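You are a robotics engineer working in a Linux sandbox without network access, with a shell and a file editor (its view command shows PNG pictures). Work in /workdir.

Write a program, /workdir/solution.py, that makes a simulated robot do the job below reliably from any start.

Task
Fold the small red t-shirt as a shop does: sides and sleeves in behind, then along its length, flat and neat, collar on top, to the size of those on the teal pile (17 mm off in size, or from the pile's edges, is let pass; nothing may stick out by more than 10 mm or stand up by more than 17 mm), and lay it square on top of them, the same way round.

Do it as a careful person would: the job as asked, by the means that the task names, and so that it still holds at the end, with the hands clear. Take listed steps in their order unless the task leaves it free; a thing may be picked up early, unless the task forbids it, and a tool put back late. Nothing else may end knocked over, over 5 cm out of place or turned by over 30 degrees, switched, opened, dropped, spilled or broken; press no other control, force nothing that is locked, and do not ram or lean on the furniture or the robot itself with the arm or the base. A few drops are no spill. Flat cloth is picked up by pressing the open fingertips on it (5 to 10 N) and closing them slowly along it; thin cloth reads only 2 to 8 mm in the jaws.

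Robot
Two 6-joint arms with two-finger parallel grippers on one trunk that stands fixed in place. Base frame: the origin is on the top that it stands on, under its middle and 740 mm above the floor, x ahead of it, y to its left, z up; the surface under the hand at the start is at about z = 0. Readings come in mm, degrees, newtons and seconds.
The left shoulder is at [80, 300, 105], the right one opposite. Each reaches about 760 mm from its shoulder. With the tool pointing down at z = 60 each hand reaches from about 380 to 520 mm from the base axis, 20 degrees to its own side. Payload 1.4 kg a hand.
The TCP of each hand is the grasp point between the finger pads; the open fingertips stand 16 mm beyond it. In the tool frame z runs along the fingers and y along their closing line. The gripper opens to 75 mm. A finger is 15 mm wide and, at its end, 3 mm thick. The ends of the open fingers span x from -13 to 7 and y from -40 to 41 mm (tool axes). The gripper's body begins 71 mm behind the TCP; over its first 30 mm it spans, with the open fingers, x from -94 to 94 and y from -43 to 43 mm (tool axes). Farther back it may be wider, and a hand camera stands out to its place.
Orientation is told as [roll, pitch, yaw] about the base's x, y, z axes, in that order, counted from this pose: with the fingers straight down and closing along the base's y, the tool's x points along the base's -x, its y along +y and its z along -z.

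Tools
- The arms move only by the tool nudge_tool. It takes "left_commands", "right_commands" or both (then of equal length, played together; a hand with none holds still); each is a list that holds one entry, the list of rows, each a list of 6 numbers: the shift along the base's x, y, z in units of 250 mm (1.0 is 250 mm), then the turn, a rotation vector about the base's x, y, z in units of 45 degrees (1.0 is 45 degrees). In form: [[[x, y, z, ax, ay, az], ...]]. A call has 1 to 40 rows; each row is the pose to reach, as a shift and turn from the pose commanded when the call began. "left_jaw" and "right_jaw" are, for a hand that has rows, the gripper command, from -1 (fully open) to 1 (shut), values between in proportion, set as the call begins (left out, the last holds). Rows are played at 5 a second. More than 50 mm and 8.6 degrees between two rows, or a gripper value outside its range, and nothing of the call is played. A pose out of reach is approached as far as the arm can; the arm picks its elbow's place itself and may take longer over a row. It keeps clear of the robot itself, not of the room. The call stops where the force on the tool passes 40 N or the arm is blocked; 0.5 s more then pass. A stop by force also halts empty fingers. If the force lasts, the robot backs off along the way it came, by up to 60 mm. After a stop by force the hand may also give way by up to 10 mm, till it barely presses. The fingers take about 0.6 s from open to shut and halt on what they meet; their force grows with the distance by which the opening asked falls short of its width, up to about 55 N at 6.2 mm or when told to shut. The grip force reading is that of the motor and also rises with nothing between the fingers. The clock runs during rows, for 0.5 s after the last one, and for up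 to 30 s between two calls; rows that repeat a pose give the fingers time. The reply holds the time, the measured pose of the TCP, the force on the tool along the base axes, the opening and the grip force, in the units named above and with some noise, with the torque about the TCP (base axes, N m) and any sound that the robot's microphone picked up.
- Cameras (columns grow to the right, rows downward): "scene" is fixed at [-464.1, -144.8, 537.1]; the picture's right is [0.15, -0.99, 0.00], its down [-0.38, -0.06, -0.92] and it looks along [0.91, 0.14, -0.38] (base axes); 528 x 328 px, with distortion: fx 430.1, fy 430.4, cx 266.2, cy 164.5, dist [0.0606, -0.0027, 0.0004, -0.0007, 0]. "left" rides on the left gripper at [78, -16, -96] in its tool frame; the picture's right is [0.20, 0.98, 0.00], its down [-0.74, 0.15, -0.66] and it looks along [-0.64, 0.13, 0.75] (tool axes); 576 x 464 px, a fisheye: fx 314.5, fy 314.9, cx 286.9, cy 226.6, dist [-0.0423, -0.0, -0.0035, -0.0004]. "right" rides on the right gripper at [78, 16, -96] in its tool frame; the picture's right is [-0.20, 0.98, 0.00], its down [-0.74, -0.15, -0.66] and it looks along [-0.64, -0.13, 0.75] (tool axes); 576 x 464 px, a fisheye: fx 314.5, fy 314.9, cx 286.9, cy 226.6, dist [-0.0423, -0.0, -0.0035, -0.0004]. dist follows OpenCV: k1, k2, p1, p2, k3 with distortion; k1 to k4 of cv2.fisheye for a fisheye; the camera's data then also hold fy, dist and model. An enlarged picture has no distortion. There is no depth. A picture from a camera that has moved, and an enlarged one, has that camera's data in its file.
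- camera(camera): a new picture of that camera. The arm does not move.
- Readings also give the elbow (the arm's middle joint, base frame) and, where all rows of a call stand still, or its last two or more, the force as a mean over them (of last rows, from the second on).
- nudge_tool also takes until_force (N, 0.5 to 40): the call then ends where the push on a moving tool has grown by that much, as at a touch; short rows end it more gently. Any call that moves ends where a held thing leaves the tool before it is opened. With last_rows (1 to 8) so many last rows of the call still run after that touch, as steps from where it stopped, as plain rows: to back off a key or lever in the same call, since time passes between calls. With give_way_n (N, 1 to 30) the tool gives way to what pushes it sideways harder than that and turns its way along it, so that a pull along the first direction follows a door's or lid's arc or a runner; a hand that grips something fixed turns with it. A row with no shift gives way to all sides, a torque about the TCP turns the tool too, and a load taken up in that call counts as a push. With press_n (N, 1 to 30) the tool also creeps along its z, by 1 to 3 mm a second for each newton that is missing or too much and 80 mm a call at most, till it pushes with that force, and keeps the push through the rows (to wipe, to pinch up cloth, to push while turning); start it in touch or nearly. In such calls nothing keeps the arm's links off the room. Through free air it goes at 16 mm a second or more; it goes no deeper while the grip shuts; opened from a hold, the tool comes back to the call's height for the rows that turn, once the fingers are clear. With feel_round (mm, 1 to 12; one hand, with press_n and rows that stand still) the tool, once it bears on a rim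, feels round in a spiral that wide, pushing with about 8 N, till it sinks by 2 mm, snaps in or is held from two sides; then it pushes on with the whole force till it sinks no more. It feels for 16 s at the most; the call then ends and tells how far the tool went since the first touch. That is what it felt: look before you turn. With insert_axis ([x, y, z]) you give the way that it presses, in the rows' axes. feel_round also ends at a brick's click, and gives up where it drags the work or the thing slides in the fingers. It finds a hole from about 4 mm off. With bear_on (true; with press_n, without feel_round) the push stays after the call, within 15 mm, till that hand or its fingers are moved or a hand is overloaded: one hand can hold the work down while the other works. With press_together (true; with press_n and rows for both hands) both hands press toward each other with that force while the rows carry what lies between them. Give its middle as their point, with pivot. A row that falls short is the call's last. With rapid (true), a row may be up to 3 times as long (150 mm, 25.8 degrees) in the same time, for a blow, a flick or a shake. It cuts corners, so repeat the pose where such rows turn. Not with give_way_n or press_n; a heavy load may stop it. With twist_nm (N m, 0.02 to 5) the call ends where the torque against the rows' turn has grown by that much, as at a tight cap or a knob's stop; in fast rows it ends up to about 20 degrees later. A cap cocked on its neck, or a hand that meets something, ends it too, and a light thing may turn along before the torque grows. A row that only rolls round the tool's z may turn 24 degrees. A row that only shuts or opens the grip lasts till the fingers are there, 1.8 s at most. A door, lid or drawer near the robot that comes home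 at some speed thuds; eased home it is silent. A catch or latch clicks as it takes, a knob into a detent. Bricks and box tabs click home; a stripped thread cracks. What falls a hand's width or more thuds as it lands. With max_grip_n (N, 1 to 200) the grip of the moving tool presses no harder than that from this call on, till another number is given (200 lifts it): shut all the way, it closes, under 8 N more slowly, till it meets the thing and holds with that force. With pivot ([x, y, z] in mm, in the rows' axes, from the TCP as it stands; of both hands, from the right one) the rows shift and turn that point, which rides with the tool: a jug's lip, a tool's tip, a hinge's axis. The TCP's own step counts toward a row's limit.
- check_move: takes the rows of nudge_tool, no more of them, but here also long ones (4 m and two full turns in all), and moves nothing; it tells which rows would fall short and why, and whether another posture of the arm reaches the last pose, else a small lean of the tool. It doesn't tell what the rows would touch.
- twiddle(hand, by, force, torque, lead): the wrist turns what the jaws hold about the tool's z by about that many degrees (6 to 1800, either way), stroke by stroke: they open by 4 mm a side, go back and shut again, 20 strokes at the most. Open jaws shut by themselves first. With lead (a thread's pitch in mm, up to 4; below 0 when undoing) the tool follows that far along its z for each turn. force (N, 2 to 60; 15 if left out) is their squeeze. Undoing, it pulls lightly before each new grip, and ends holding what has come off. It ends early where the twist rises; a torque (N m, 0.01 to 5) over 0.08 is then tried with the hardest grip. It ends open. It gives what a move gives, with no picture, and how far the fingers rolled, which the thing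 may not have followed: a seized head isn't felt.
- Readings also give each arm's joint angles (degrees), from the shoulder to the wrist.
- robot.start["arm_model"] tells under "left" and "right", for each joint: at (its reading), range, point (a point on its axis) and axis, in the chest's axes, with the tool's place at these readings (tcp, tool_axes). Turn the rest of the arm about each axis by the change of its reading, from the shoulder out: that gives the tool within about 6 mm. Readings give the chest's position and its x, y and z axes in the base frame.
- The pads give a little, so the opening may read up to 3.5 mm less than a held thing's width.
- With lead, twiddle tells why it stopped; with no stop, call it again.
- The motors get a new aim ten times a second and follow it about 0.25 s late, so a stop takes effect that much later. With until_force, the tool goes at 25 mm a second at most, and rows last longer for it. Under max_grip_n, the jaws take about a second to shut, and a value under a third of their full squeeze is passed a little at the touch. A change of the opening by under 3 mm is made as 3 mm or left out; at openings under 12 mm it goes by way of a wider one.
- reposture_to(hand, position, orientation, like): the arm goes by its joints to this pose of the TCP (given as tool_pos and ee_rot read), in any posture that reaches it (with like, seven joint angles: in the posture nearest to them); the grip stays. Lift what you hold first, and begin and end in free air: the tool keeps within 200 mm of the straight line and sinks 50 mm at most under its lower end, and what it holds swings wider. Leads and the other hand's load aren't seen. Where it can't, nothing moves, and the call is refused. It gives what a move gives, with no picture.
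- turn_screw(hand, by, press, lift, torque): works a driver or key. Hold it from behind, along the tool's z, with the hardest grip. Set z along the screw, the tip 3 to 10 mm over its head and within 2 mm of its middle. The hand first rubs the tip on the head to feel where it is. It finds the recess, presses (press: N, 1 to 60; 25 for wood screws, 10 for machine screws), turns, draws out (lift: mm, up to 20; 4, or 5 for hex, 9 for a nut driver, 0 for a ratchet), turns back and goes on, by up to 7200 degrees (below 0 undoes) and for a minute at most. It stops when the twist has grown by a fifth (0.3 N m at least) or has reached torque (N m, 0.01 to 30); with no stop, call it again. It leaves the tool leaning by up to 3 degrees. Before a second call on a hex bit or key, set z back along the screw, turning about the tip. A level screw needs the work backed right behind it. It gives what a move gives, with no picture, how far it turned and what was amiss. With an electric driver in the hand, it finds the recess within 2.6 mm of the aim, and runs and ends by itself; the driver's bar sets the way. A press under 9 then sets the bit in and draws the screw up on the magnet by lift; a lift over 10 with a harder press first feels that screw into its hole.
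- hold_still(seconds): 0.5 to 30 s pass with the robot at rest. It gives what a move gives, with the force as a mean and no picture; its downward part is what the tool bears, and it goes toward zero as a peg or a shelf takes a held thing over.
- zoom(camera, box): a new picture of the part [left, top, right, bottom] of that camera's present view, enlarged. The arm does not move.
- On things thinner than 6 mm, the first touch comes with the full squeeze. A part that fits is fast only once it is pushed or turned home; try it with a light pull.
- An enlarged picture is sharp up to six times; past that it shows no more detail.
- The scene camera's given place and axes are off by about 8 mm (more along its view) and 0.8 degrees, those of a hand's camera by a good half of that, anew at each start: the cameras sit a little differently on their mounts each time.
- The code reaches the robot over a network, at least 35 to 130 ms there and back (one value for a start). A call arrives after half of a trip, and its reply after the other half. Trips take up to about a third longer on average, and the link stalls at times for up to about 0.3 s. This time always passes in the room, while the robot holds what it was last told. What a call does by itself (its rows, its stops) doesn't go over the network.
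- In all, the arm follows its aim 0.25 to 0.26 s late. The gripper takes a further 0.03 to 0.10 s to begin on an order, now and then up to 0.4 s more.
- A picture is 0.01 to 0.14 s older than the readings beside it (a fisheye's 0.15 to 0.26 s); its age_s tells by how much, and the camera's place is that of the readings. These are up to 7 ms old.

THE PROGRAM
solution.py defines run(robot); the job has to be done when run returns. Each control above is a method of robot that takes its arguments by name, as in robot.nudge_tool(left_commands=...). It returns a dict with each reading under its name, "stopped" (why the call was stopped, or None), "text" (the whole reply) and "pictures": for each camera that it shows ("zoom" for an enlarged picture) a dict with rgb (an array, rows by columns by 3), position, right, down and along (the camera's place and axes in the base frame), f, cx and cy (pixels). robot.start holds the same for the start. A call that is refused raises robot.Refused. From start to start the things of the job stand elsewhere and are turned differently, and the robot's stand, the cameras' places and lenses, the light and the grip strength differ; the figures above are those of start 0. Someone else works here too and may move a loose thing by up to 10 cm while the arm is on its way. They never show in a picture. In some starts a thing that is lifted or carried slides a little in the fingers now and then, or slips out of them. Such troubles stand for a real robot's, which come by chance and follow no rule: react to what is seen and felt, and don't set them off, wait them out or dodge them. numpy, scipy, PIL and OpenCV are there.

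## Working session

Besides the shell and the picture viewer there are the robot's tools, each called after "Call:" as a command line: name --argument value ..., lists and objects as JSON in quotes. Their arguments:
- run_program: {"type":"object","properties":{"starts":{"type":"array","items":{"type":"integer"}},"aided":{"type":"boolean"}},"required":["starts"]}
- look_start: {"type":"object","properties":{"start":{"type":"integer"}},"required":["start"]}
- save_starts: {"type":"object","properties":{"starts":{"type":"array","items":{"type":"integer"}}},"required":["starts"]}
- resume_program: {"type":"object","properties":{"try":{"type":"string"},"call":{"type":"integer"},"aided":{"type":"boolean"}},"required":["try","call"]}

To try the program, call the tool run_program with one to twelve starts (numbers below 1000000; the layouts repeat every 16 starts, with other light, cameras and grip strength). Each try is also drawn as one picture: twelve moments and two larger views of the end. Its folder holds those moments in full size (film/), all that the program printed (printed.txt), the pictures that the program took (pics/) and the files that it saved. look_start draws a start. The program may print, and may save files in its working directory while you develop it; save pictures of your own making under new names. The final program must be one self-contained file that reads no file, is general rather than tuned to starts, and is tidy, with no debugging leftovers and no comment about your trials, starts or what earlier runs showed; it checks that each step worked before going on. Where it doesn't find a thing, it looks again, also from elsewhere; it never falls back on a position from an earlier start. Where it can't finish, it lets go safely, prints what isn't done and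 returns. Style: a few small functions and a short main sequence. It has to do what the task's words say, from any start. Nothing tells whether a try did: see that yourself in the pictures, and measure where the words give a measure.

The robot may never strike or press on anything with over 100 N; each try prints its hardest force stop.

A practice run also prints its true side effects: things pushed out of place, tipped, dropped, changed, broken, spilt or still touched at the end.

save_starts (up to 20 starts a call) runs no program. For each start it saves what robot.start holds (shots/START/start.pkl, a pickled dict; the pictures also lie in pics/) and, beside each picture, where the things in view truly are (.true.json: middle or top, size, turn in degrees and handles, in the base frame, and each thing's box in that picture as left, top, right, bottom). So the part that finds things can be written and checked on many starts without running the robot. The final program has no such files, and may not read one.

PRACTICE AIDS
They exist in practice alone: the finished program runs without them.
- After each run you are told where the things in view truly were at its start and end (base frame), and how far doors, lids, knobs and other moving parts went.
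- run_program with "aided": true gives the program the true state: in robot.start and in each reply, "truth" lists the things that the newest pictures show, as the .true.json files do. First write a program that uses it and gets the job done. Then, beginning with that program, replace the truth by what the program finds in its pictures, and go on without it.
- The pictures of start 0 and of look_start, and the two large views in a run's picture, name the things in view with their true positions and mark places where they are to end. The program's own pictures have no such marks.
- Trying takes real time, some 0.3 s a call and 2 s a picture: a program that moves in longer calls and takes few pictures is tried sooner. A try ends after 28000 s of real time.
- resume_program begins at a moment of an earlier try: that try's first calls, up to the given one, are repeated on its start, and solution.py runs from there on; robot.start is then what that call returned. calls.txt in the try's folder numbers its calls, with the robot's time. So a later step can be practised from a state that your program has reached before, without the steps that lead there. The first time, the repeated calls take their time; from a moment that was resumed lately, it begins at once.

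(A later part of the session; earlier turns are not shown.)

View /workdir/v/a.png

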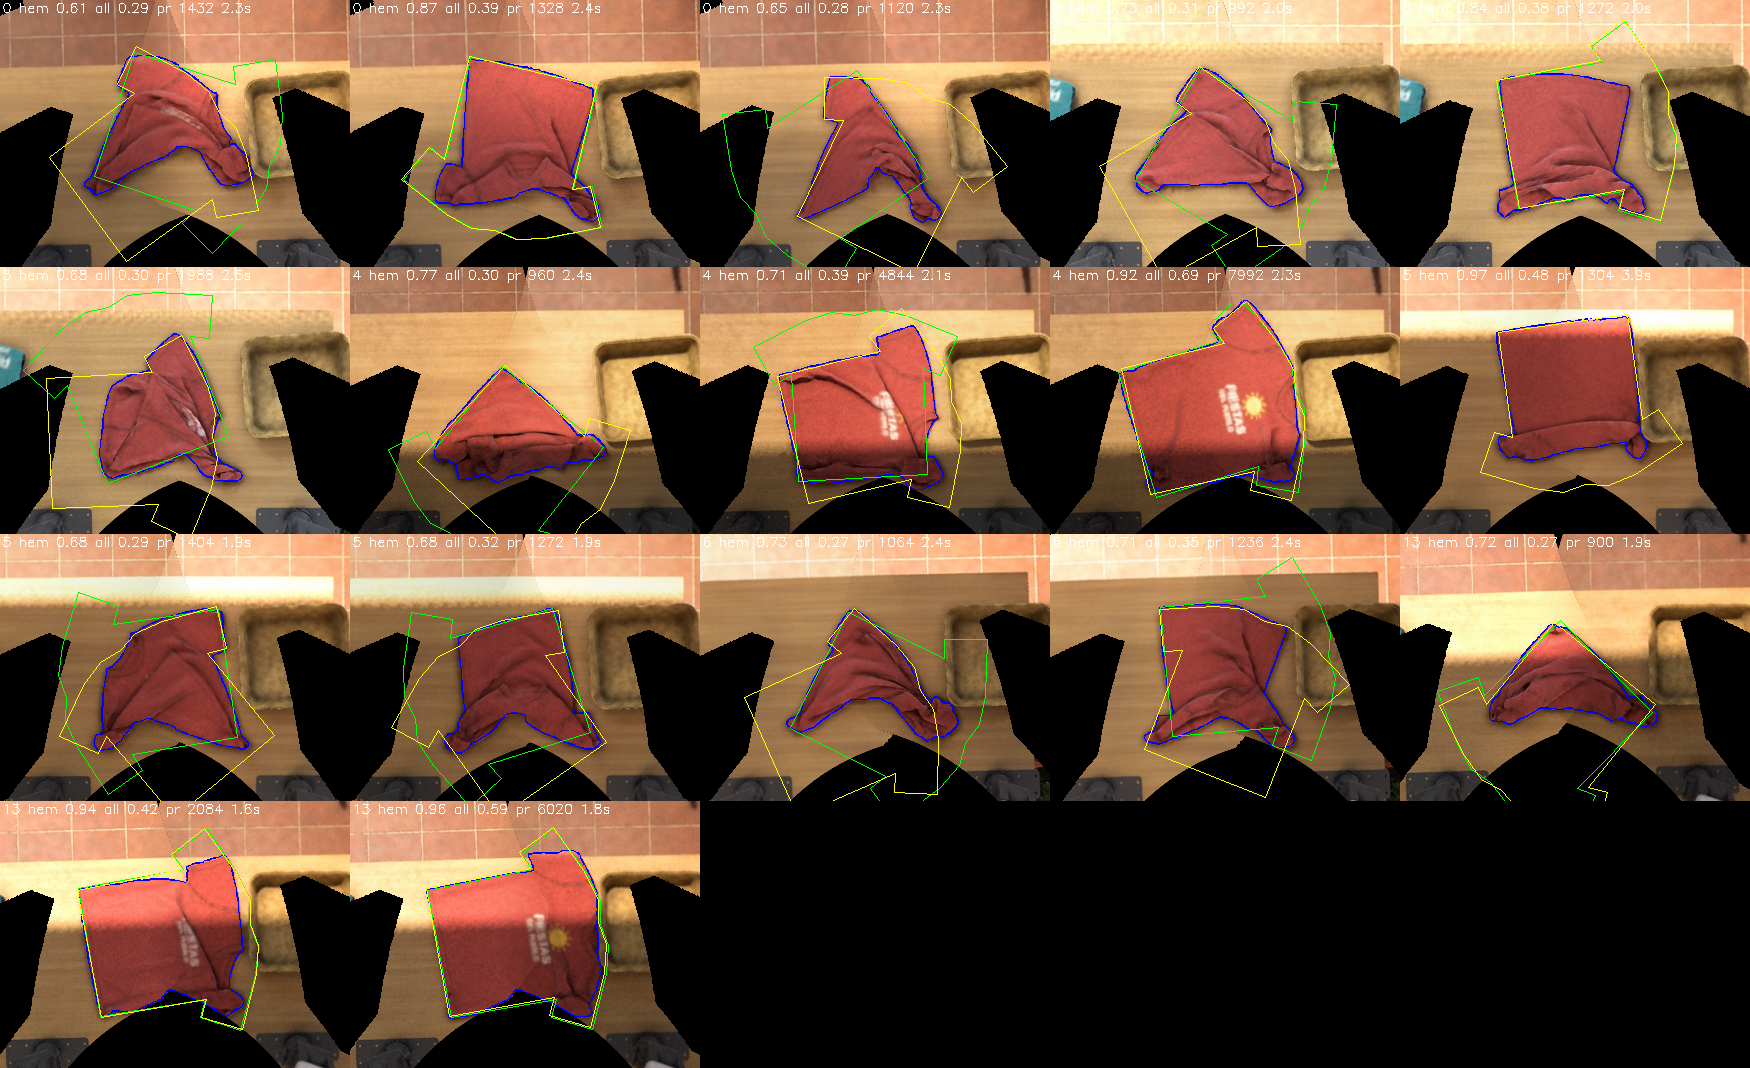

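```bash
cd /workdir; ls; cat build.sh; wc -l src/*; cat src/a_arm.py src/b_see.py
```

```text
ba.py
ba2.py
ba3.py
base0.py
build.sh
cal.py
cal2.py
chk.py
chk2.py
chk3.py
chk4.py
chk5.py
chk6.py
dev.py
dry1.py
fake.py
feat.py
final.py
k2.py
kin.py
mont.py
ov.py
ovs.py
pics
rec.py
runs
shots
solution.py
src
start0
story.py
sub.py
t1.py
t2.py
t3.py
t4.py
t5.py
t6.py
v
vis.py
#!/bin/sh
cd /workdir; cat src/a_arm.py src/b_see.py src/c_find.py src/d_rig.py src/e_spread.py $(ls src/[f-y]_*.py 2>/dev/null) > final.py; cat final.py src/z_dev.py > solution.py
   93 src/a_arm.py
  170 src/b_see.py
   91 src/c_find.py
  117 src/d_rig.py
  173 src/e_spread.py
   41 src/z_dev.py
  685 total
"""Take the red t-shirt from the basket, spread it, fold it and lay it on the teal pile.

Lengths are in mm and angles in degrees. A pose is a (point, axes) pair in the base frame.
"""
import cv2
import numpy as np
from scipy.spatial.transform import Rotation

HANDS = ("left", "right")
SIDE = {"left": 1.0, "right": -1.0}
X, Y, Z = np.eye(3)


class Failed(Exception):
    """A step did not work out."""


def turn(axis, angle):
    x, y, z = axis
    cross = np.array([[0, -z, y], [z, 0, -x], [-y, x, 0]])
    a = np.radians(angle)
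    return np.eye(3) + np.sin(a) * cross + (1 - np.cos(a)) * cross @ cross


def unit(v):
    return v / np.linalg.norm(v, axis=-1, keepdims=True)


def heading(v):
    return np.degrees(np.arctan2(v[1], v[0]))


def along(angle):
    return turn(Z, angle)[:2, 0]


def at(xy, z):
    return np.array([xy[0], xy[1], z], float)


# ---------------------------------------------------------------- the arms

DOWN = np.diag([-1.0, 1.0, -1.0])
FLANGE = turn(Y, 90)
TOOL = np.array([44, 0, 166.3])
LIMITS = np.array([[-148, 173], [-88, 118], [2, 175], [-88, 88], [2, 178], [-118, 118]])
GIVE = np.array([0, 0.04, 0.02, 0.2, 0.5, 0])    # degrees per N m of gravity load
PLAY = np.array([0, 0.37, 0, 0.08, 0.05, 0])     # backlash that this load takes up
TOUCH = 16                                       # the TCP's height with the fingertips on the table


def base(hand):
    return np.array([60, 300 * SIDE[hand], 105])


def chain(hand, q):
    """The joints' axes, a point on each, and the tool's pose at these joint angles."""
    s = SIDE[hand]
    links = [(-s * Z, q[0], [20, 0, 0]), (Y, q[1], [0, 0, 264]), (Y, q[2] - 90, [245, 0, 60]),
             (Y, q[3], [74, 0, 0]), (s * Z, q[4] - 90, [0, 0, 0]), (-s * X, q[5], FLANGE @ TOOL)]
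    p, R, axes, points = base(hand), np.eye(3), [], []
    for axis, angle, link in links:
        axes.append(R @ axis)
        points.append(p)
        R = R @ turn(axis, angle)
        p = p + R @ link
    return np.array(axes), np.array(points), p, R @ FLANGE


def inverse(hand, p, R):
    """Joint angles of a pose, limits aside; None where the arm is too short."""
    wrist = p - R @ TOOL - base(hand)
    M = turn(Z, -heading(wrist)) @ R @ FLANGE.T
    pitch, yaw = np.arctan2(-M[2, 0], M[0, 0]), np.arcsin(np.clip(M[1, 0], -1, 1))
    roll = np.arctan2(-M[1, 2], M[1, 1])
    out, up = np.hypot(*wrist[:2]) - 20 - 74 * np.cos(pitch), wrist[2] + 74 * np.sin(pitch)
    span, fore = np.hypot(out, up), np.hypot(245, 60)
    if not 60 < span < 264 + fore - 8:
        return None
    shoulder = np.arctan2(out, up) - np.arccos((264 ** 2 + span ** 2 - fore ** 2) / (528 * span))
    elbow = np.pi - np.arccos((264 ** 2 + fore ** 2 - span ** 2) / (528 * fore)) + np.arctan2(60, 245)
    s = SIDE[hand]
    q = np.degrees([0, shoulder, elbow, pitch - shoulder - elbow, s * yaw, -s * roll])
    return q + [-s * heading(wrist), 0, 0, 90, 90, 0]


def sag(hand, q):
    """How far gravity bends each joint beyond its reading."""
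    axes, points, _, R = chain(hand, q)
    centres = np.vstack([(points[1:4] + points[2:5]) / 2, points[4] + R @ [0, 0, 20], points[4] + R @ [30, 0, 80]])
    weights = np.outer([11.8, 9.8, 4.4, 3.9, 6.9], -Z / 1000)
    load = np.array([0] + [np.cross(centres[j:] - points[j + 1], weights[j:]).sum(0) @ axes[j + 1] for j in range(5)])
    return GIVE * load + PLAY * np.tanh(load / 0.05)


# ---------------------------------------------------------------- pictures

GRIPPER = np.array([(-97, -87), (-267, 73), (-227, 173), (-187, 240), (183, 240), (218, 153), (208, 78), (91, -55),
                    (63, -32), (43, 123), (-17, 123), (-37, 153), (-107, 148), (-82, 23), (-67, -72)]) / 314.5


class Photo:
    """A hand camera's picture; place() sets where the camera truly was."""

    def __init__(self, hand, q, picture):
        self.hand, self.q, self.sag, self.rgb = hand, q, sag(hand, q), picture["rgb"]
        self.focal = np.array([picture["f"], picture["fy"]])
        self.centre = np.array([picture["cx"], picture["cy"]])
        self.lens = np.r_[picture["dist"][::-1], 1]
        p, R = chain(hand, q)[2:]
        self.mount = R.T @ (picture["position"] - p), R.T @ np.c_[picture["right"], picture["down"], picture["along"]]
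        self.clear = np.zeros(self.rgb.shape[:2], np.uint8)
        cv2.circle(self.clear, self.centre.astype(int), int(0.98 * self.focal[0]), 1, -1)
        cv2.fillPoly(self.clear, [(GRIPPER * [SIDE[hand], 1] * self.focal + self.centre).astype(np.int32)], 0)

    def place(self, error):
        """error: six joint offsets, then the mount's shift and turn. Also sets how the camera moves with these."""
        axes, points, p, R = chain(self.hand, self.q + self.sag + error[:6])
        self.eye = p + R @ (self.mount[0] + error[6:9])
        self.axes = R @ self.mount[1] @ Rotation.from_rotvec(error[9:], degrees=True).as_matrix()
        self.slope = np.block([[np.radians(axes.T), 0 * R, np.radians(self.axes)],
                               [np.radians(np.cross(axes, self.eye - points).T), R, 0 * R]])
        return self

    def rays(self, pixels):
        xy = (pixels - self.centre) / self.focal
        angle = bent = np.linalg.norm(xy, axis=1) + 1e-9
        for _ in range(6):
            angle = bent / np.polyval(self.lens, angle ** 2)
        return np.c_[xy * (np.sin(angle) / bent)[:, None], np.cos(angle)]

    def sample(self, points):
        """The colours at a grid of points, and which of them are in clear view."""
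        local = (points - self.eye) @ self.axes
        off = np.hypot(local[..., 0], local[..., 1]) + 1e-9
        angle = np.minimum(np.arctan2(off, local[..., 2]), 1.3)
        scale = angle * np.polyval(self.lens, angle ** 2) / off
        pixels = (local[..., :2] * scale[..., None] * self.focal + self.centre).astype(np.float32)
        return (cv2.remap(self.rgb, pixels, None, cv2.INTER_LINEAR).astype(np.float32),
                cv2.remap(self.clear, pixels, None, cv2.INTER_NEAREST) > 0)


def grid(centre, size, z, step=2.0):
    """Points on a level plane; rows run along x and columns along y."""
    x, y = (np.arange(c - s / 2, c + s / 2, step) for c, s in zip(centre, size))
    return np.stack(np.meshgrid(x, y, [z], indexing="ij"), -1)[:, :, 0]


def tint(rgb):
    """Hue in degrees from red, and saturation."""
    r, g, b = np.moveaxis(cv2.GaussianBlur(rgb, (0, 0), 0.6), -1, 0)
    top = np.maximum(np.maximum(r, g), b)
    return np.degrees(np.arctan2(1.732 * (g - b), 2 * r - g - b)), 1 - np.minimum(np.minimum(r, g), b) / (top + 1e-3)


def is_red(rgb):
    hue, saturation = tint(rgb)
    return (hue > -25) & (hue < np.where(rgb[..., 0] > 245, 20, 12)) & (saturation > 0.28)


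def is_teal(rgb):
    hue, saturation = tint(rgb)
    return (np.abs(hue) > 120) & (saturation > 0.2) & (rgb[..., 1] > 0.8 * rgb[..., 2])


def vote(photos, points, test):
    """Where the pictures that see a point clearly agree that it passes the test, and where any of them sees it."""
    yes, seen = np.zeros(points.shape[:2]), np.zeros(points.shape[:2])
    for photo in photos:
        rgb, clear = photo.sample(points)
        weight = clear * (unit(photo.eye - points)[..., 2] ** 6)
        yes += weight * test(rgb)
        seen += weight
    return yes > 0.5 * seen, seen > 0.02


def patch(mask):
    """The largest patch of a mask with its holes filled."""
    mask = cv2.morphologyEx(mask.astype(np.uint8), cv2.MORPH_OPEN, np.ones((2, 2)))
    outlines = cv2.findContours(cv2.morphologyEx(mask, cv2.MORPH_CLOSE, np.ones((3, 3))), cv2.RETR_EXTERNAL, cv2.CHAIN_APPROX_NONE)[0]
    filled = np.zeros_like(mask)
    if outlines:
        cv2.drawContours(filled, [max(outlines, key=cv2.contourArea)], -1, 1, -1)
    return filled > 0


# ---------------------------------------------------------------- calibration

ERROR_SPREAD = np.tile([1.2, 0.6, 0.8, 2.5, 1.7, 2.2, 3.5, 3.5, 3.5, 0.3, 0.3, 0.3], 2)


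def match_features(photos):
    """Rows of (photo, other photo, ray, other ray) for points that both show."""
    sift, found, rows = cv2.SIFT_create(1000, contrastThreshold=0.012), [], []
    for photo in photos:
        points, marks = sift.detectAndCompute(cv2.cvtColor(photo.rgb, cv2.COLOR_RGB2GRAY), photo.clear)
        if len(points) > 20:
            found.append((photos.index(photo), photo.rays(cv2.KeyPoint_convert(points)), np.sqrt(marks / marks.sum(1, keepdims=True))))
    for n, (i, rays, marks) in enumerate(found):
        for j, other_rays, other_marks in found[:n]:
            likeness, each = marks @ other_marks.T, np.arange(len(rays))
            best = likeness.argmax(1)
            good, score = likeness.argmax(0)[best] == each, likeness[each, best]
            likeness[each, best] = 0
            skew = np.cross(rays @ photos[i].axes.T, other_rays[best] @ photos[j].axes.T) @ unit(photos[i].eye - photos[j].eye)
            good &= (1 - score < 0.6 * (1 - likeness.max(1))) & (np.abs(skew) < 0.17)
            if good.sum() >= 8:
                rows += [np.r_[i, j, a, b] for a, b in zip(rays[good], other_rays[best[good]])]
    return rows


def match_grain(photos):
    """The same for patches of the table's grain that both arms see."""
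    points, views, rows = grid((350, 50), (500, 700), 0), [], []
    for i, photo in enumerate(photos):
        rgb, clear = photo.sample(points)
        grain = cv2.GaussianBlur(np.log(rgb[..., 1] + rgb[..., 2] + 10), (0, 0), 1.5, sigmaY=0.6)
        grain -= cv2.GaussianBlur(grain, (0, 0), 4)
        clear &= (np.abs(grain) < 0.06) & (unit(photo.eye - points)[..., 2] > 0.7)
        views.append((i, photo, grain * clear, cv2.blur(clear.astype(np.float32), (40, 40)) > 0.98))
    for i, left, grain, clear in (v for v in views if v[1].hand == "left"):
        for j, right, other, other_clear in (v for v in views if v[1].hand == "right"):
            for r, c in 34 + 20 * np.argwhere((clear & other_clear)[34:-34:20, 34:-34:20]):
                fit = cv2.matchTemplate(other[r - 34:r + 34, c - 20:c + 20], grain[r - 20:r + 20, c - 20:c + 20], cv2.TM_CCOEFF_NORMED)[:, 0]
                k = fit.argmax()
                if fit[k] > 0.6 and 0 < k < 28:
                    shift = 2 * (k - 14) + (fit[k - 1] - fit[k + 1]) / (fit[k - 1] - 2 * fit[k] + fit[k + 1])
                    rows.append(np.r_[i, j, unit(points[r, c] - left.eye) @ left.axes, unit(points[r, c] + shift * X - right.eye) @ right.axes])
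    return rows


def fit_errors(photos, rows):
    """Joint offsets and camera mounts that make matched rays meet and keep the fingertips' height as it is read."""
    rows, errors = np.array(rows), np.zeros(24)
    i, j = rows[:, :2].T.astype(int)
    part = {"left": slice(0, 12), "right": slice(12, 24)}
    for tolerance in (20, 10, 5, 3, 2, 2, 2, 2, 1, 1):
        slopes = np.zeros((len(photos), 6, 24))
        for photo, slope in zip(photos, slopes):
            slope[:, part[photo.hand]] = photo.place(errors[part[photo.hand]]).slope
        eyes, axes = np.array([p.eye for p in photos]), np.array([p.axes for p in photos])
        a, b = np.einsum("nij,nj->ni", axes[i], rows[:, 2:5]), np.einsum("nij,nj->ni", axes[j], rows[:, 5:])
        apart = np.linalg.norm(eyes[i] - eyes[j], axis=1, keepdims=True)
        line, normal = (eyes[i] - eyes[j]) / apart, np.cross(a, b)
        skew, by_a, by_b = (normal * line).sum(1), np.cross(b, line), np.cross(line, a)
        by_eye = (normal - skew[:, None] * line) / apart
        to_pixels = 314 / np.sqrt((by_a ** 2 + by_b ** 2).sum(1) + 1e-4)
        J = to_pixels[:, None] * (np.einsum("nk,nkp->np", np.c_[np.cross(a, by_a), by_eye], slopes[i])
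                                  + np.einsum("nk,nkp->np", np.c_[np.cross(b, by_b), -by_eye], slopes[j]))
        miss = skew * to_pixels
        weight = 1 / (1 + (miss / tolerance) ** 2) / max(2, tolerance) ** 2
        H, g = J.T @ (J * weight[:, None]) + np.diag(ERROR_SPREAD ** -2), J.T @ (weight * miss) + errors / ERROR_SPREAD ** 2
        for hand in HANDS:
            for x, y, sunk in ((250, 170, 0), (420, 150, -2)):
                q = inverse(hand, np.array([x, y * SIDE[hand], 0]), DOWN)
                joint_axes, points, p, _ = chain(hand, q + sag(hand, q) + errors[part[hand]][:6])
                row = np.zeros(24)
                row[part[hand]][:6] = np.radians(np.cross(joint_axes, p - points)[:, 2])
                H, g = H + np.outer(row, row) / 2, g + row * (p[2] - sunk) / 2
        errors = errors - np.linalg.solve(H, g)
    for photo in photos:
        photo.place(errors[part[photo.hand]])
    return {hand: errors[part[hand]] for hand in HANDS}, np.median(np.abs(miss))
```

```bash
cd /workdir; cat src/c_find.py src/d_rig.py
```

```text
# ---------------------------------------------------------------- basket and pile

BASKET, RIM = np.array([235.0, 215.0]), 55
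PILE_TOP = 42


def find_basket(photos, near):
    """Centre and heading of the rim: a light band round a darker inside."""
    points, total, count = grid(near, (560, 560), RIM), 0, 1e-6
    for photo in photos:
        rgb, clear = photo.sample(points)
        clear &= ~is_red(rgb) & (unit(photo.eye - points)[..., 2] > 0.7)
        light = np.log(rgb.sum(-1) + 30) * clear
        total += clear * np.clip(light - cv2.GaussianBlur(light, (0, 0), 4) / (cv2.GaussianBlur(clear * 1.0, (0, 0), 4) + 1e-6), -0.1, 0.1)
        count += clear
    relief, local, best = (total / count).astype(np.float32), grid((0, 0), (322, 322), 0)[..., :2] + 1, (0, None, None)
    for yaw in range(0, 180, 2):
        inset = BASKET / 2 - np.abs(local @ turn(Z, yaw)[:2, :2])
        depth = np.where(inset.max(-1) > 25, inset.min(-1), -99)
        band = ((0 < depth) & (depth < 7)) - 7 / 12 * ((9 < depth) & (depth < 21))
        fit = cv2.matchTemplate(relief, band.astype(np.float32), cv2.TM_CCORR) / (band > 0).sum()
        r, c = np.unravel_index(fit.argmax(), fit.shape)
        if fit[r, c] > best[0]:
            best = fit[r, c], points[r + 80, c + 80, :2], yaw
    return best


def find_pile(photos, near):
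    """Centre of the pile, the heading from its collar end to its folded end, and its length and width."""
    points = grid(near, (640, 640), PILE_TOP - 10)
    teal, seen = vote(photos, points, is_teal)
    top = patch(teal)
    if top.sum() * 4 < 20000:
        return None
    centre, size, yaw = cv2.minAreaRect(points[top][:, :2].astype(np.float32))
    inside = (np.abs((points[..., :2] - centre) @ turn(Z, yaw)[:2, :2]) < np.array(size) / 2 - 22).all(-1)
    text = (points[inside & seen & ~teal][:, :2] - centre).sum(0)
    yaw = max(yaw + np.arange(0, 360, 90), key=lambda a: along(a) @ text)
    return np.array(centre), (yaw + 180) % 360 - 180, np.sort(size)[::-1]


# ---------------------------------------------------------------- the shirt's outline

TABLE = grid((350, 0), (640, 840), 4)
HALF = np.array([(0, 156), (255, 158), (236, 199), (327, 245), (384, 122), (402, 55), (392, 0)], float)
OUTLINE = np.vstack([HALF, HALF[-2::-1] * [1, -1]])    # u from the hem to the collar, v to the left of that


class Frame:
    """Level axes: u along a heading from an origin, v to its left."""

    def __init__(self, origin, angle):
        self.origin, self.angle, self.axes = np.array(origin), (angle + 180) % 360 - 180, turn(Z, angle)[:2, :2]

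    def __call__(self, u, v):
        return self.origin + self.axes @ [u, v]

    def local(self, points):
        return (points[..., :2] - self.origin) @ self.axes


def depth_in(mask, step=2.0):
    """How far each cell lies inside the mask; below zero outside it."""
    inside, outside = (cv2.distanceTransform(m.astype(np.uint8), cv2.DIST_L2, 5) for m in (mask, ~mask))
    return step * np.where(mask, inside - 0.5, 0.5 - outside)


def shape_depth(points, frame):
    """How far each of a grid's points lies inside the flat shirt in this frame."""
    corners = (OUTLINE @ frame.axes.T + frame.origin - points[0, 0, :2]) / (points[1, 0, 0] - points[0, 0, 0])
    mask = cv2.fillPoly(np.zeros(points.shape[:2], np.uint8), [np.round(16 * corners[:, ::-1]).astype(np.int32)], 1, shift=4)
    return depth_in(mask > 0, points[1, 0, 0] - points[0, 0, 0])


def fit_outline(mask, part=lambda u, v: True, blur=12):
    """The frame in which this part of the flat shirt's outline best follows the mask's edge, and how well (up to 1)."""
    points, best = grid((2, 2), (964, 964), 0, 4.0), (-1, None)
    image = np.pad(cv2.resize(mask.astype(np.float32), None, fx=0.5, fy=0.5, interpolation=cv2.INTER_AREA), 120)

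    def trial(angle):
        frame = Frame((0, 0), angle)
        depth = shape_depth(points, frame)
        edge = depth * np.exp(-(depth / blur) ** 2) * part(*np.moveaxis(frame.local(points), -1, 0))
        fit = cv2.matchTemplate(image, edge.astype(np.float32), cv2.TM_CCORR) / edge[edge > 0].sum()
        r, c = np.unravel_index(fit.argmax(), fit.shape)
        return fit[r, c], Frame(TABLE[0, 0, :2] + [4 * r + 1, 4 * c + 1], angle)

    best = max(map(trial, range(0, 360, 6)), key=lambda t: t[0])
    return max(map(trial, best[1].angle + np.arange(-4, 4.1, 0.5)), key=lambda t: t[0])


# ---------------------------------------------------------------- moving and looking

CAMERA = np.array([78, 0, -96])
ABOVE = [-12, 75, 81, 60, 90]
SURVEY = [[5, 0, 80, 70, 80, 30], [6, 2, 73, 81, 54, 91], [-20, *ABOVE], [0, 20, 70, 75, 60, 100],
          [10, 28, 65, 40, 75, 0], [15, -25, 90, 70, 95, 0], [-15, -20, 110, 35, 55, 60],
          [-10, 20, 65, 60, 115, -90], [-35, 10, 80, 55, 125, -60], [-65, -15, 79, 81, 75, 99]]
OPEN = 75


class Rig:
    """The robot, with its readings corrected by the calibration."""

    def __init__(self, robot):
        self.robot, self.state = robot, dict(robot.start)
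        self.errors = {hand: np.zeros(12) for hand in HANDS}
        self.yaw = {hand: 0.0 for hand in HANDS}

    def reading(self, hand):
        return np.delete(self.state[hand + "_joint angles"], 2)

    def place(self, hand):
        q = self.reading(hand)
        return chain(hand, q + sag(hand, q) + self.errors[hand][:6])[2]

    def holds(self, hand):
        return 0.8 < self.state[hand + "_width"] < 25

    def joints(self, hand, p, R):
        """The readings at which the tool has this pose; None where it can't take it."""
        q = inverse(hand, p, R)
        camera = p + R @ CAMERA
        if q is None or (camera[2] < 260 and np.hypot(*(camera - base(hand))[:2]) < 108):
            return None
        q = q - self.errors[hand][:6]
        return q - sag(hand, q) if np.all((q > LIMITS[:, 0] + 3) & (q < LIMITS[:, 1] - 3)) else None

    def upright(self, hand, p, yaw, tip=0.0):
        """Joints that point the tool down at p, leaning no more than the reach needs; tip leans it along its closing line."""
        out = heading(p - base(hand))
        R = turn(Z, out + np.clip(yaw - out, -108, 108)) @ turn(X, tip) @ DOWN
        for lean in sorted(range(-39, 112, 3), key=abs):
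            q = self.joints(hand, p, turn(at(along(out - 90), 0), lean) @ R)
            if q is not None:
                return q
        raise Failed(f"the {hand} hand does not reach {p.round()}")

    def nudge(self, rows, jaws=None, **options):
        for hand in rows:
            options[hand + "_commands"] = [np.array(rows[hand], float).tolist()]
            if jaws is not None:
                options[hand + "_jaw"] = 1 - 2 * jaws / OPEN
        self.state.update(self.robot.nudge_tool(**options))

    def stay(self, hands, rows=1, **options):
        self.nudge({hand: np.zeros((rows, 6)) for hand in hands}, **options)

    def follow(self, routes, step=45, slack=30, **options):
        """Play equally long lists of joint angles, in rows no longer than step."""
        hands = list(routes)
        stops = np.array([[self.reading(hand), *routes[hand]] for hand in hands]).swapaxes(0, 1)
        poses = [[chain(hand, q)[2:] for hand, q in zip(hands, stops[0])]]
        for a, b in zip(stops, stops[1:]):
            for count in range(1, 200):
                part = [[chain(hand, q)[2:] for hand, q in zip(hands, a + (b - a) * (k + 1) / count)] for k in range(count)]
                if all(np.linalg.norm(p - p0) < step and np.trace(R @ R0.T) > 1 + 2 * np.cos(np.radians(8.3))
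                       for before, after in zip(poses[-1:] + part, part) for (p0, R0), (p, R) in zip(before, after)):
                    break
            poses += part
        for first in range(0, len(poses) - 1, 40):
            self.nudge({hand: [np.r_[(row[n][0] - poses[first][n][0]) / 250,
                                     Rotation.from_matrix(row[n][1] @ poses[first][n][1].T).as_rotvec(degrees=True) / 45]
                               for row in poses[first + 1:first + 41]] for n, hand in enumerate(hands)}, **options)
            if self.state["stopped"]:
                break
        for hand, (p, _) in zip(hands, poses[-1]):
            if np.linalg.norm(self.state[hand + "_tool_pos"] - p) > slack:
                raise Failed(f"the {hand} arm stopped short of {p.round()}")

    def carry(self, paths, step=45, **options):
        """Move the hands together along straight legs. A stop is (x, y, z, yaw), or with a tip as a fifth number."""
        stops = np.array([[np.r_[self.place(hand), self.yaw[hand], 0], *(np.r_[stop, 0][:5] for stop in path)]
                          for hand, path in paths.items()]).swapaxes(0, 1)
        routes = {hand: [] for hand in paths}
        for a, b in zip(stops, stops[1:]):
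            count = int(np.linalg.norm((b - a)[:, :3], axis=1).max() / (step - 5)) + 1
            for k in range(count):
                for hand, stop in zip(paths, a + (b - a) * (k + 1) / count):
                    routes[hand].append(self.upright(hand, stop[:3], *stop[3:]))
                    self.yaw[hand] = stop[3]
        self.follow(routes, step, **options)

    def photo(self, hand):
        picture = self.robot.camera(camera=hand)["pictures"][hand]
        return Photo(hand, self.reading(hand), picture).place(self.errors[hand])

    def look(self, postures):
        """Pictures from these joint angles, with the hands open."""
        self.follow({hand: [q, q, q] for hand, q in postures.items()}, jaws=OPEN)
        return [self.photo(hand) for hand in postures]

    def look_at(self, targets):
        """Pictures from high above these points, which lie in the part of the view that the fingers leave clear."""
        return self.look({hand: [-55 - SIDE[hand] * heading(at(target, 0) - base(hand)), *ABOVE] for hand, target in targets.items()})


def calibrate(rig):
    """Look round with both hands and work out from the pictures how far the readings are off."""
    photos = [photo for q in SURVEY for photo in rig.look({hand: q for hand in HANDS})]
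    rows = match_features(photos)
    if len(rows) < 300:
        raise Failed("the pictures show too little to calibrate the arms")
    fit_errors(photos, rows)
    rig.errors, miss = fit_errors(photos, rows + 3 * match_grain(photos))
    return photos
```

```bash
cd /workdir; cat src/e_spread.py src/z_dev.py
```

```text
# ---------------------------------------------------------------- the basket

PARKING = np.array([385.0, -312.0])


def shift_basket(rig, near, goal=None):
    """Slide the basket by its right wall to a (centre, heading), else to the parking place. Returns where it stood."""
    photos = rig.look_at({"right": near})
    score, centre, yaw = find_basket(photos, near)
    wall = min(range(4), key=lambda k: along(yaw + 90 * k)[1])
    reach, facing = BASKET[wall % 2] / 2 - 5, (yaw + 90 * wall + 90 + 180) % 360 - 180
    to, to_facing = goal or (PARKING, 0.0)
    grip, end = centre + reach * along(facing - 90), to + reach * along(to_facing - 90)
    rig.follow({"right": [rig.upright("right", at(grip, z), facing) for z in (190, 140)]}, jaws=44)
    rig.yaw["right"] = facing
    rig.carry({"right": [(*grip, RIM - 12, facing)]}, step=30)
    rig.stay(["right"], jaws=0)
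    if not rig.holds("right"):
        raise Failed("the hand missed the basket's wall")
    rig.carry({"right": [(*end, RIM - 12, to_facing)]}, step=25)
    rig.stay(["right"], jaws=44)
    rig.carry({"right": [(*end, 190, to_facing)]})
    return centre, facing


# ---------------------------------------------------------------- handling the cloth

def shirt_points(photos, z=6):
    points = grid((350, 30), (560, 760), z)
    return points[patch(vote(photos, points, is_red)[0])][:, :2]


def overview(rig):
    return rig.look_at({hand: (330, 100 * SIDE[hand]) for hand in HANDS})


def tip_of(cloth, far):
    """The spot at which to pinch the tip where far is greatest, and the heading in which that tip points."""
    tip = cloth[far.argmax()]
    away = np.linalg.norm(cloth - tip, axis=1)
    return cloth[away < 32].mean(0), heading(tip - cloth[away < 70].mean(0))


def pinch_yaw(rig, hand, spot, closing, twist=0.0):
    """The yaw nearest to closing along this heading at which both fingertips meet the table, with room to twist."""
    out, options = heading(at(spot, 0) - base(hand)), []
    for roll in range(-105, 106, 5):
        try:
            R = chain(hand, rig.upright(hand, at(spot, TOUCH), out + roll) + rig.errors[hand][:6])[3]
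        except Failed:
            continue
        askew = abs((out + roll - closing) % 180 - 90)
        options.append((askew + 500 * max(abs(R[2, 1]) - 0.04, 0) + 0.3 * max(abs(roll + twist) - 90, 0) + 60 * (1 + R[2, 2]), out + roll))
    if not options:
        raise Failed(f"the {hand} hand does not reach {spot.round()}")
    return min(options)[1]


def clear_of_base(hand, spot):
    """The nearest place ahead of this spot where the hand has room to rise."""
    x, y = base(hand)[:2]
    return np.array([max(spot[0], x + np.sqrt(max(0, 215 ** 2 - (spot[1] - y) ** 2))), spot[1]])


def pinch(rig, grips, opening=46, height=0):
    """Press the open fingertips on the cloth and close them. grips: hand -> (spot, yaw)."""
    rig.follow({hand: [rig.upright(hand, p, yaw) for p in (at(clear_of_base(hand, spot), 140), at(spot, 65))]
                for hand, (spot, yaw) in grips.items()}, jaws=opening)
    rig.yaw.update({hand: yaw for hand, (_, yaw) in grips.items()})
    rig.carry({hand: [(*spot, TOUCH + 14 + height, yaw)] for hand, (spot, yaw) in grips.items()}, step=30)
    rig.stay(grips, rows=6, press_n=6)
    rig.stay(grips, jaws=0, press_n=6)
    check_hold(rig, grips)


def check_hold(rig, hands):
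    for hand in hands:
        if not rig.holds(hand):
            raise Failed(f"the {hand} hand has no cloth")


def let_go(rig, hands, opening=50):
    rig.stay(hands, jaws=opening)
    places = {hand: rig.place(hand) for hand in hands}
    rig.carry({hand: [(*p + 35 * Z, rig.yaw[hand]), (*clear_of_base(hand, p), p[2] + 90, rig.yaw[hand])] for hand, p in places.items()})


def pinch_tips(rig, tips, headings):
    """Pinch across these (spot, heading) tips. Returns the yaws at which they will point along the given headings."""
    twists = {hand: (headings[hand] - tip[1] + 180) % 360 - 180 for hand, tip in tips.items()}
    grips = {hand: (spot, pinch_yaw(rig, hand, spot, out + 90, twists[hand])) for hand, (spot, out) in tips.items()}
    pinch(rig, grips)
    return {hand: grips[hand][1] + twists[hand] for hand in tips}


def flap_of(cloth):
    """The tip that sticks out farthest from the bulk of the cloth."""
    corner = cloth.min(0) - 4
    cells = np.round((cloth - corner) / 2).astype(int)
    mask = np.zeros(cells.max(0) + 3, np.uint8)
    mask[tuple(cells.T)] = 1
    depth = cv2.distanceTransform(mask, cv2.DIST_L2, 5)
    core = depth >= min(22, 0.7 * depth.max())
    return tip_of(cloth, cv2.distanceTransform(1 - core.astype(np.uint8), cv2.DIST_L2, 5)[tuple(cells.T)])


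def trail(rig):
    """Let the shirt hang from the right hand, draw it out over the table, and pinch its farthest tip with the left."""
    here = rig.place("right")
    rig.carry({"right": [(*here[:2], 150, rig.yaw["right"]), (380, here[1] / 2, 400, 20), (380, 50, 530, 45), (370, 190, 510, 50)]})
    check_hold(rig, ["right"])
    variant = START % 3
    if variant == 1:
        rig.nudge({"right": [[0, 0, dz / 250, 0, 0, 0] for dz in (-70, 30, -70, 30, -70, 30, 0)]}, rapid=True)
    end = np.array([270, -280])
    if variant == 2:
        rig.carry({"right": [(400, -100, 520, 30), (600, -120, 490, 20), (620, 120, 330, 40)]})
        rig.carry({"right": [(450, -90, 260, 25)]})
    else:
        rig.carry({"right": [(330, 0, 430, 45)]})
        rig.carry({"right": [(300, -140, 335, 30)]})
    rig.carry({"right": [(*end, 240, 5)]})
    check_hold(rig, ["right"])
    cloth = shirt_points(rig.look_at({"left": (350, 80)}))
    return pinch_tips(rig, {"left": tip_of(cloth, np.linalg.norm(cloth - end, axis=1))}, OUTWARD)["left"]


def lay_out(rig, yaws, span, near):
    """Stretch the shirt between the hands, let it hang beyond the table's far edge, and draw it onto the table."""
    def stops(*legs):
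        return {hand: [(x, 10 + SIDE[hand] * width / 2, z, yaws[hand]) for x, width, z in legs] for hand in HANDS}
    rig.carry(stops((380, span - 90, 260), (500, span - 60, 410)))
    rig.carry(stops((500, span + 100, 410)), step=25, until_force=7, slack=200)
    check_hold(rig, HANDS)
    span = rig.place("left")[1] - rig.place("right")[1] - 5
    rig.carry(stops((640, span, 410), (640, span, 200)), slack=60)
    rig.carry(stops((500, span, 100), (near + 60, span, 60), (near, span, TOUCH + 10)), slack=60)
    ends = {hand: rig.place(hand)[:2] for hand in HANDS}
    let_go(rig, HANDS)
    return ends


OUTWARD = {"left": 90, "right": -90}


def spread(rig):
    points = grid(PARKING, (300, 300), 12)
    cloth = points[patch(vote(rig.look_at({"right": PARKING - [0, 50]}), points, is_red)[0])][:, :2]
    spot, out = flap_of(cloth)
    rig.grip_yaw = pinch_yaw(rig, "right", spot, out + 90)
    pinch(rig, {"right": (spot, rig.grip_yaw)}, height=5)
    yaw = trail(rig)
    ends = lay_out(rig, {"left": yaw, "right": -90 + (rig.grip_yaw - out + 180) % 360 - 180}, 430, 220)
    for _ in range(2):
        cloth = shirt_points(overview(rig))
        apex = tip_of(cloth, cloth[:, 0])
        sleeve = max(HANDS, key=lambda hand: np.linalg.norm(ends[hand] - apex[0]))
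        tips = {hand: tip_of(cloth, cloth @ along(115 * SIDE[hand])) for hand in HANDS}
        if len(cloth) * 4 < 105000:
            tips[HANDS[sleeve == "left"]] = apex
        ends = lay_out(rig, pinch_tips(rig, tips, OUTWARD), 400, 170)
    overview(rig)


def run(robot):
    rig = Rig(robot)
    photos = calibrate(rig)
    points = grid((330, -180), (440, 560), 60)
    heap = points[patch(vote(photos, points, is_red)[0])].mean(0)[:2]
    home = shift_basket(rig, heap)
    spread(rig)


# ================= development harness
import os, pickle, time, traceback, inspect
START = int(os.getcwd().split("start")[-1])
_log = open("log.txt", "w"); _recs = []; _t0 = time.time(); _n = [0]
def I(v): return ",".join(str(int(round(x))) for x in v)
def note(*a): print(*a, file=_log, flush=True)
def _where(): return "/".join(f.function for f in inspect.stack(0)[::-1] if f.filename.endswith("solution.py") and f.function[0] not in "_<" and f.function not in ("run", "follow", "look"))
def _truth(r):
    for t in r.get("truth") or []:
        if "red" in t["name"]: return t
_nudge, _photo, _run = Rig.nudge, Rig.photo, run
SCENE = True
def _nt(t):
    if t: note("   truth", *[I(c) for c in t["own_corners"]], "neck", I(t["neck"]), "open", t["lies_open"], "top", t["top_z"])
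def _save(rec):
    with open("recs.pkl", "ab") as f: pickle.dump(rec, f)
def _nudge2(self, rows, jaws=None, **o):
    t = time.time(); _n[0] += 1; _nudge(self, rows, jaws, **o); r = self.state
    note(f"#{_n[0]} t={r['time']:.0f} real {time.time()-t:.0f}/{time.time()-_t0:.0f} {_where()} n={len(list(rows.values())[0])}",
         *[f"| {h[0]} {I(self.place(h))} {I(r[h+'_ee_rot'])} F{I(r[h+'_force'])} w{r[h+'_width']:.1f} g{r[h+'_grip_force']:.0f}" for h in rows], r["stopped"] or "")
    ex = [l for l in r["text"].split("\n") if not l.startswith(("time", "left_", "right_", "chest", "left joints", "right joints", "stops so"))]
    if ex: note("   TEXT", str(ex)[:300])
    if SCENE and any(self.holds(h) for h in HANDS) and max(self.place(h)[2] for h in HANDS if self.holds(h)) > 60 and "pinch" not in _where() and len(list(rows.values())[0]) > 1:
        _n[0] += 1; p = self.robot.camera(camera="scene"); _save(dict(n=_n[0], scene=cv2.imencode(".jpg", p["pictures"]["scene"]["rgb"])[1], where=_where(), truth=_truth(p))); _nt(_truth(p))
def _photo2(self, hand):
    _n[0] += 1; r = self.robot.camera(camera=hand); pic = dict(r["pictures"][hand])
    photo = Photo(hand, self.reading(hand), pic).place(self.errors[hand])
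    pic["rgb"] = cv2.imencode(".png", pic["rgb"])[1]
    _save(dict(n=_n[0], hand=hand, q=photo.q, pic=pic, errors=self.errors, where=_where(), truth=r.get("truth"), places={h: self.place(h) for h in HANDS}))
    t = _truth(r)
    if "calibrate" not in _where(): _nt(t)
    return photo
_pinch = pinch
def pinch(rig, grips, *a, **k):
    _save(dict(n=_n[0], grips=grips)); return _pinch(rig, grips, *a, **k)
Rig.nudge, Rig.photo = _nudge2, _photo2
def run(robot):
    try: _run(robot)
    except Exception as e: note(traceback.format_exc()); print("EXC", repr(e)[:100])
```

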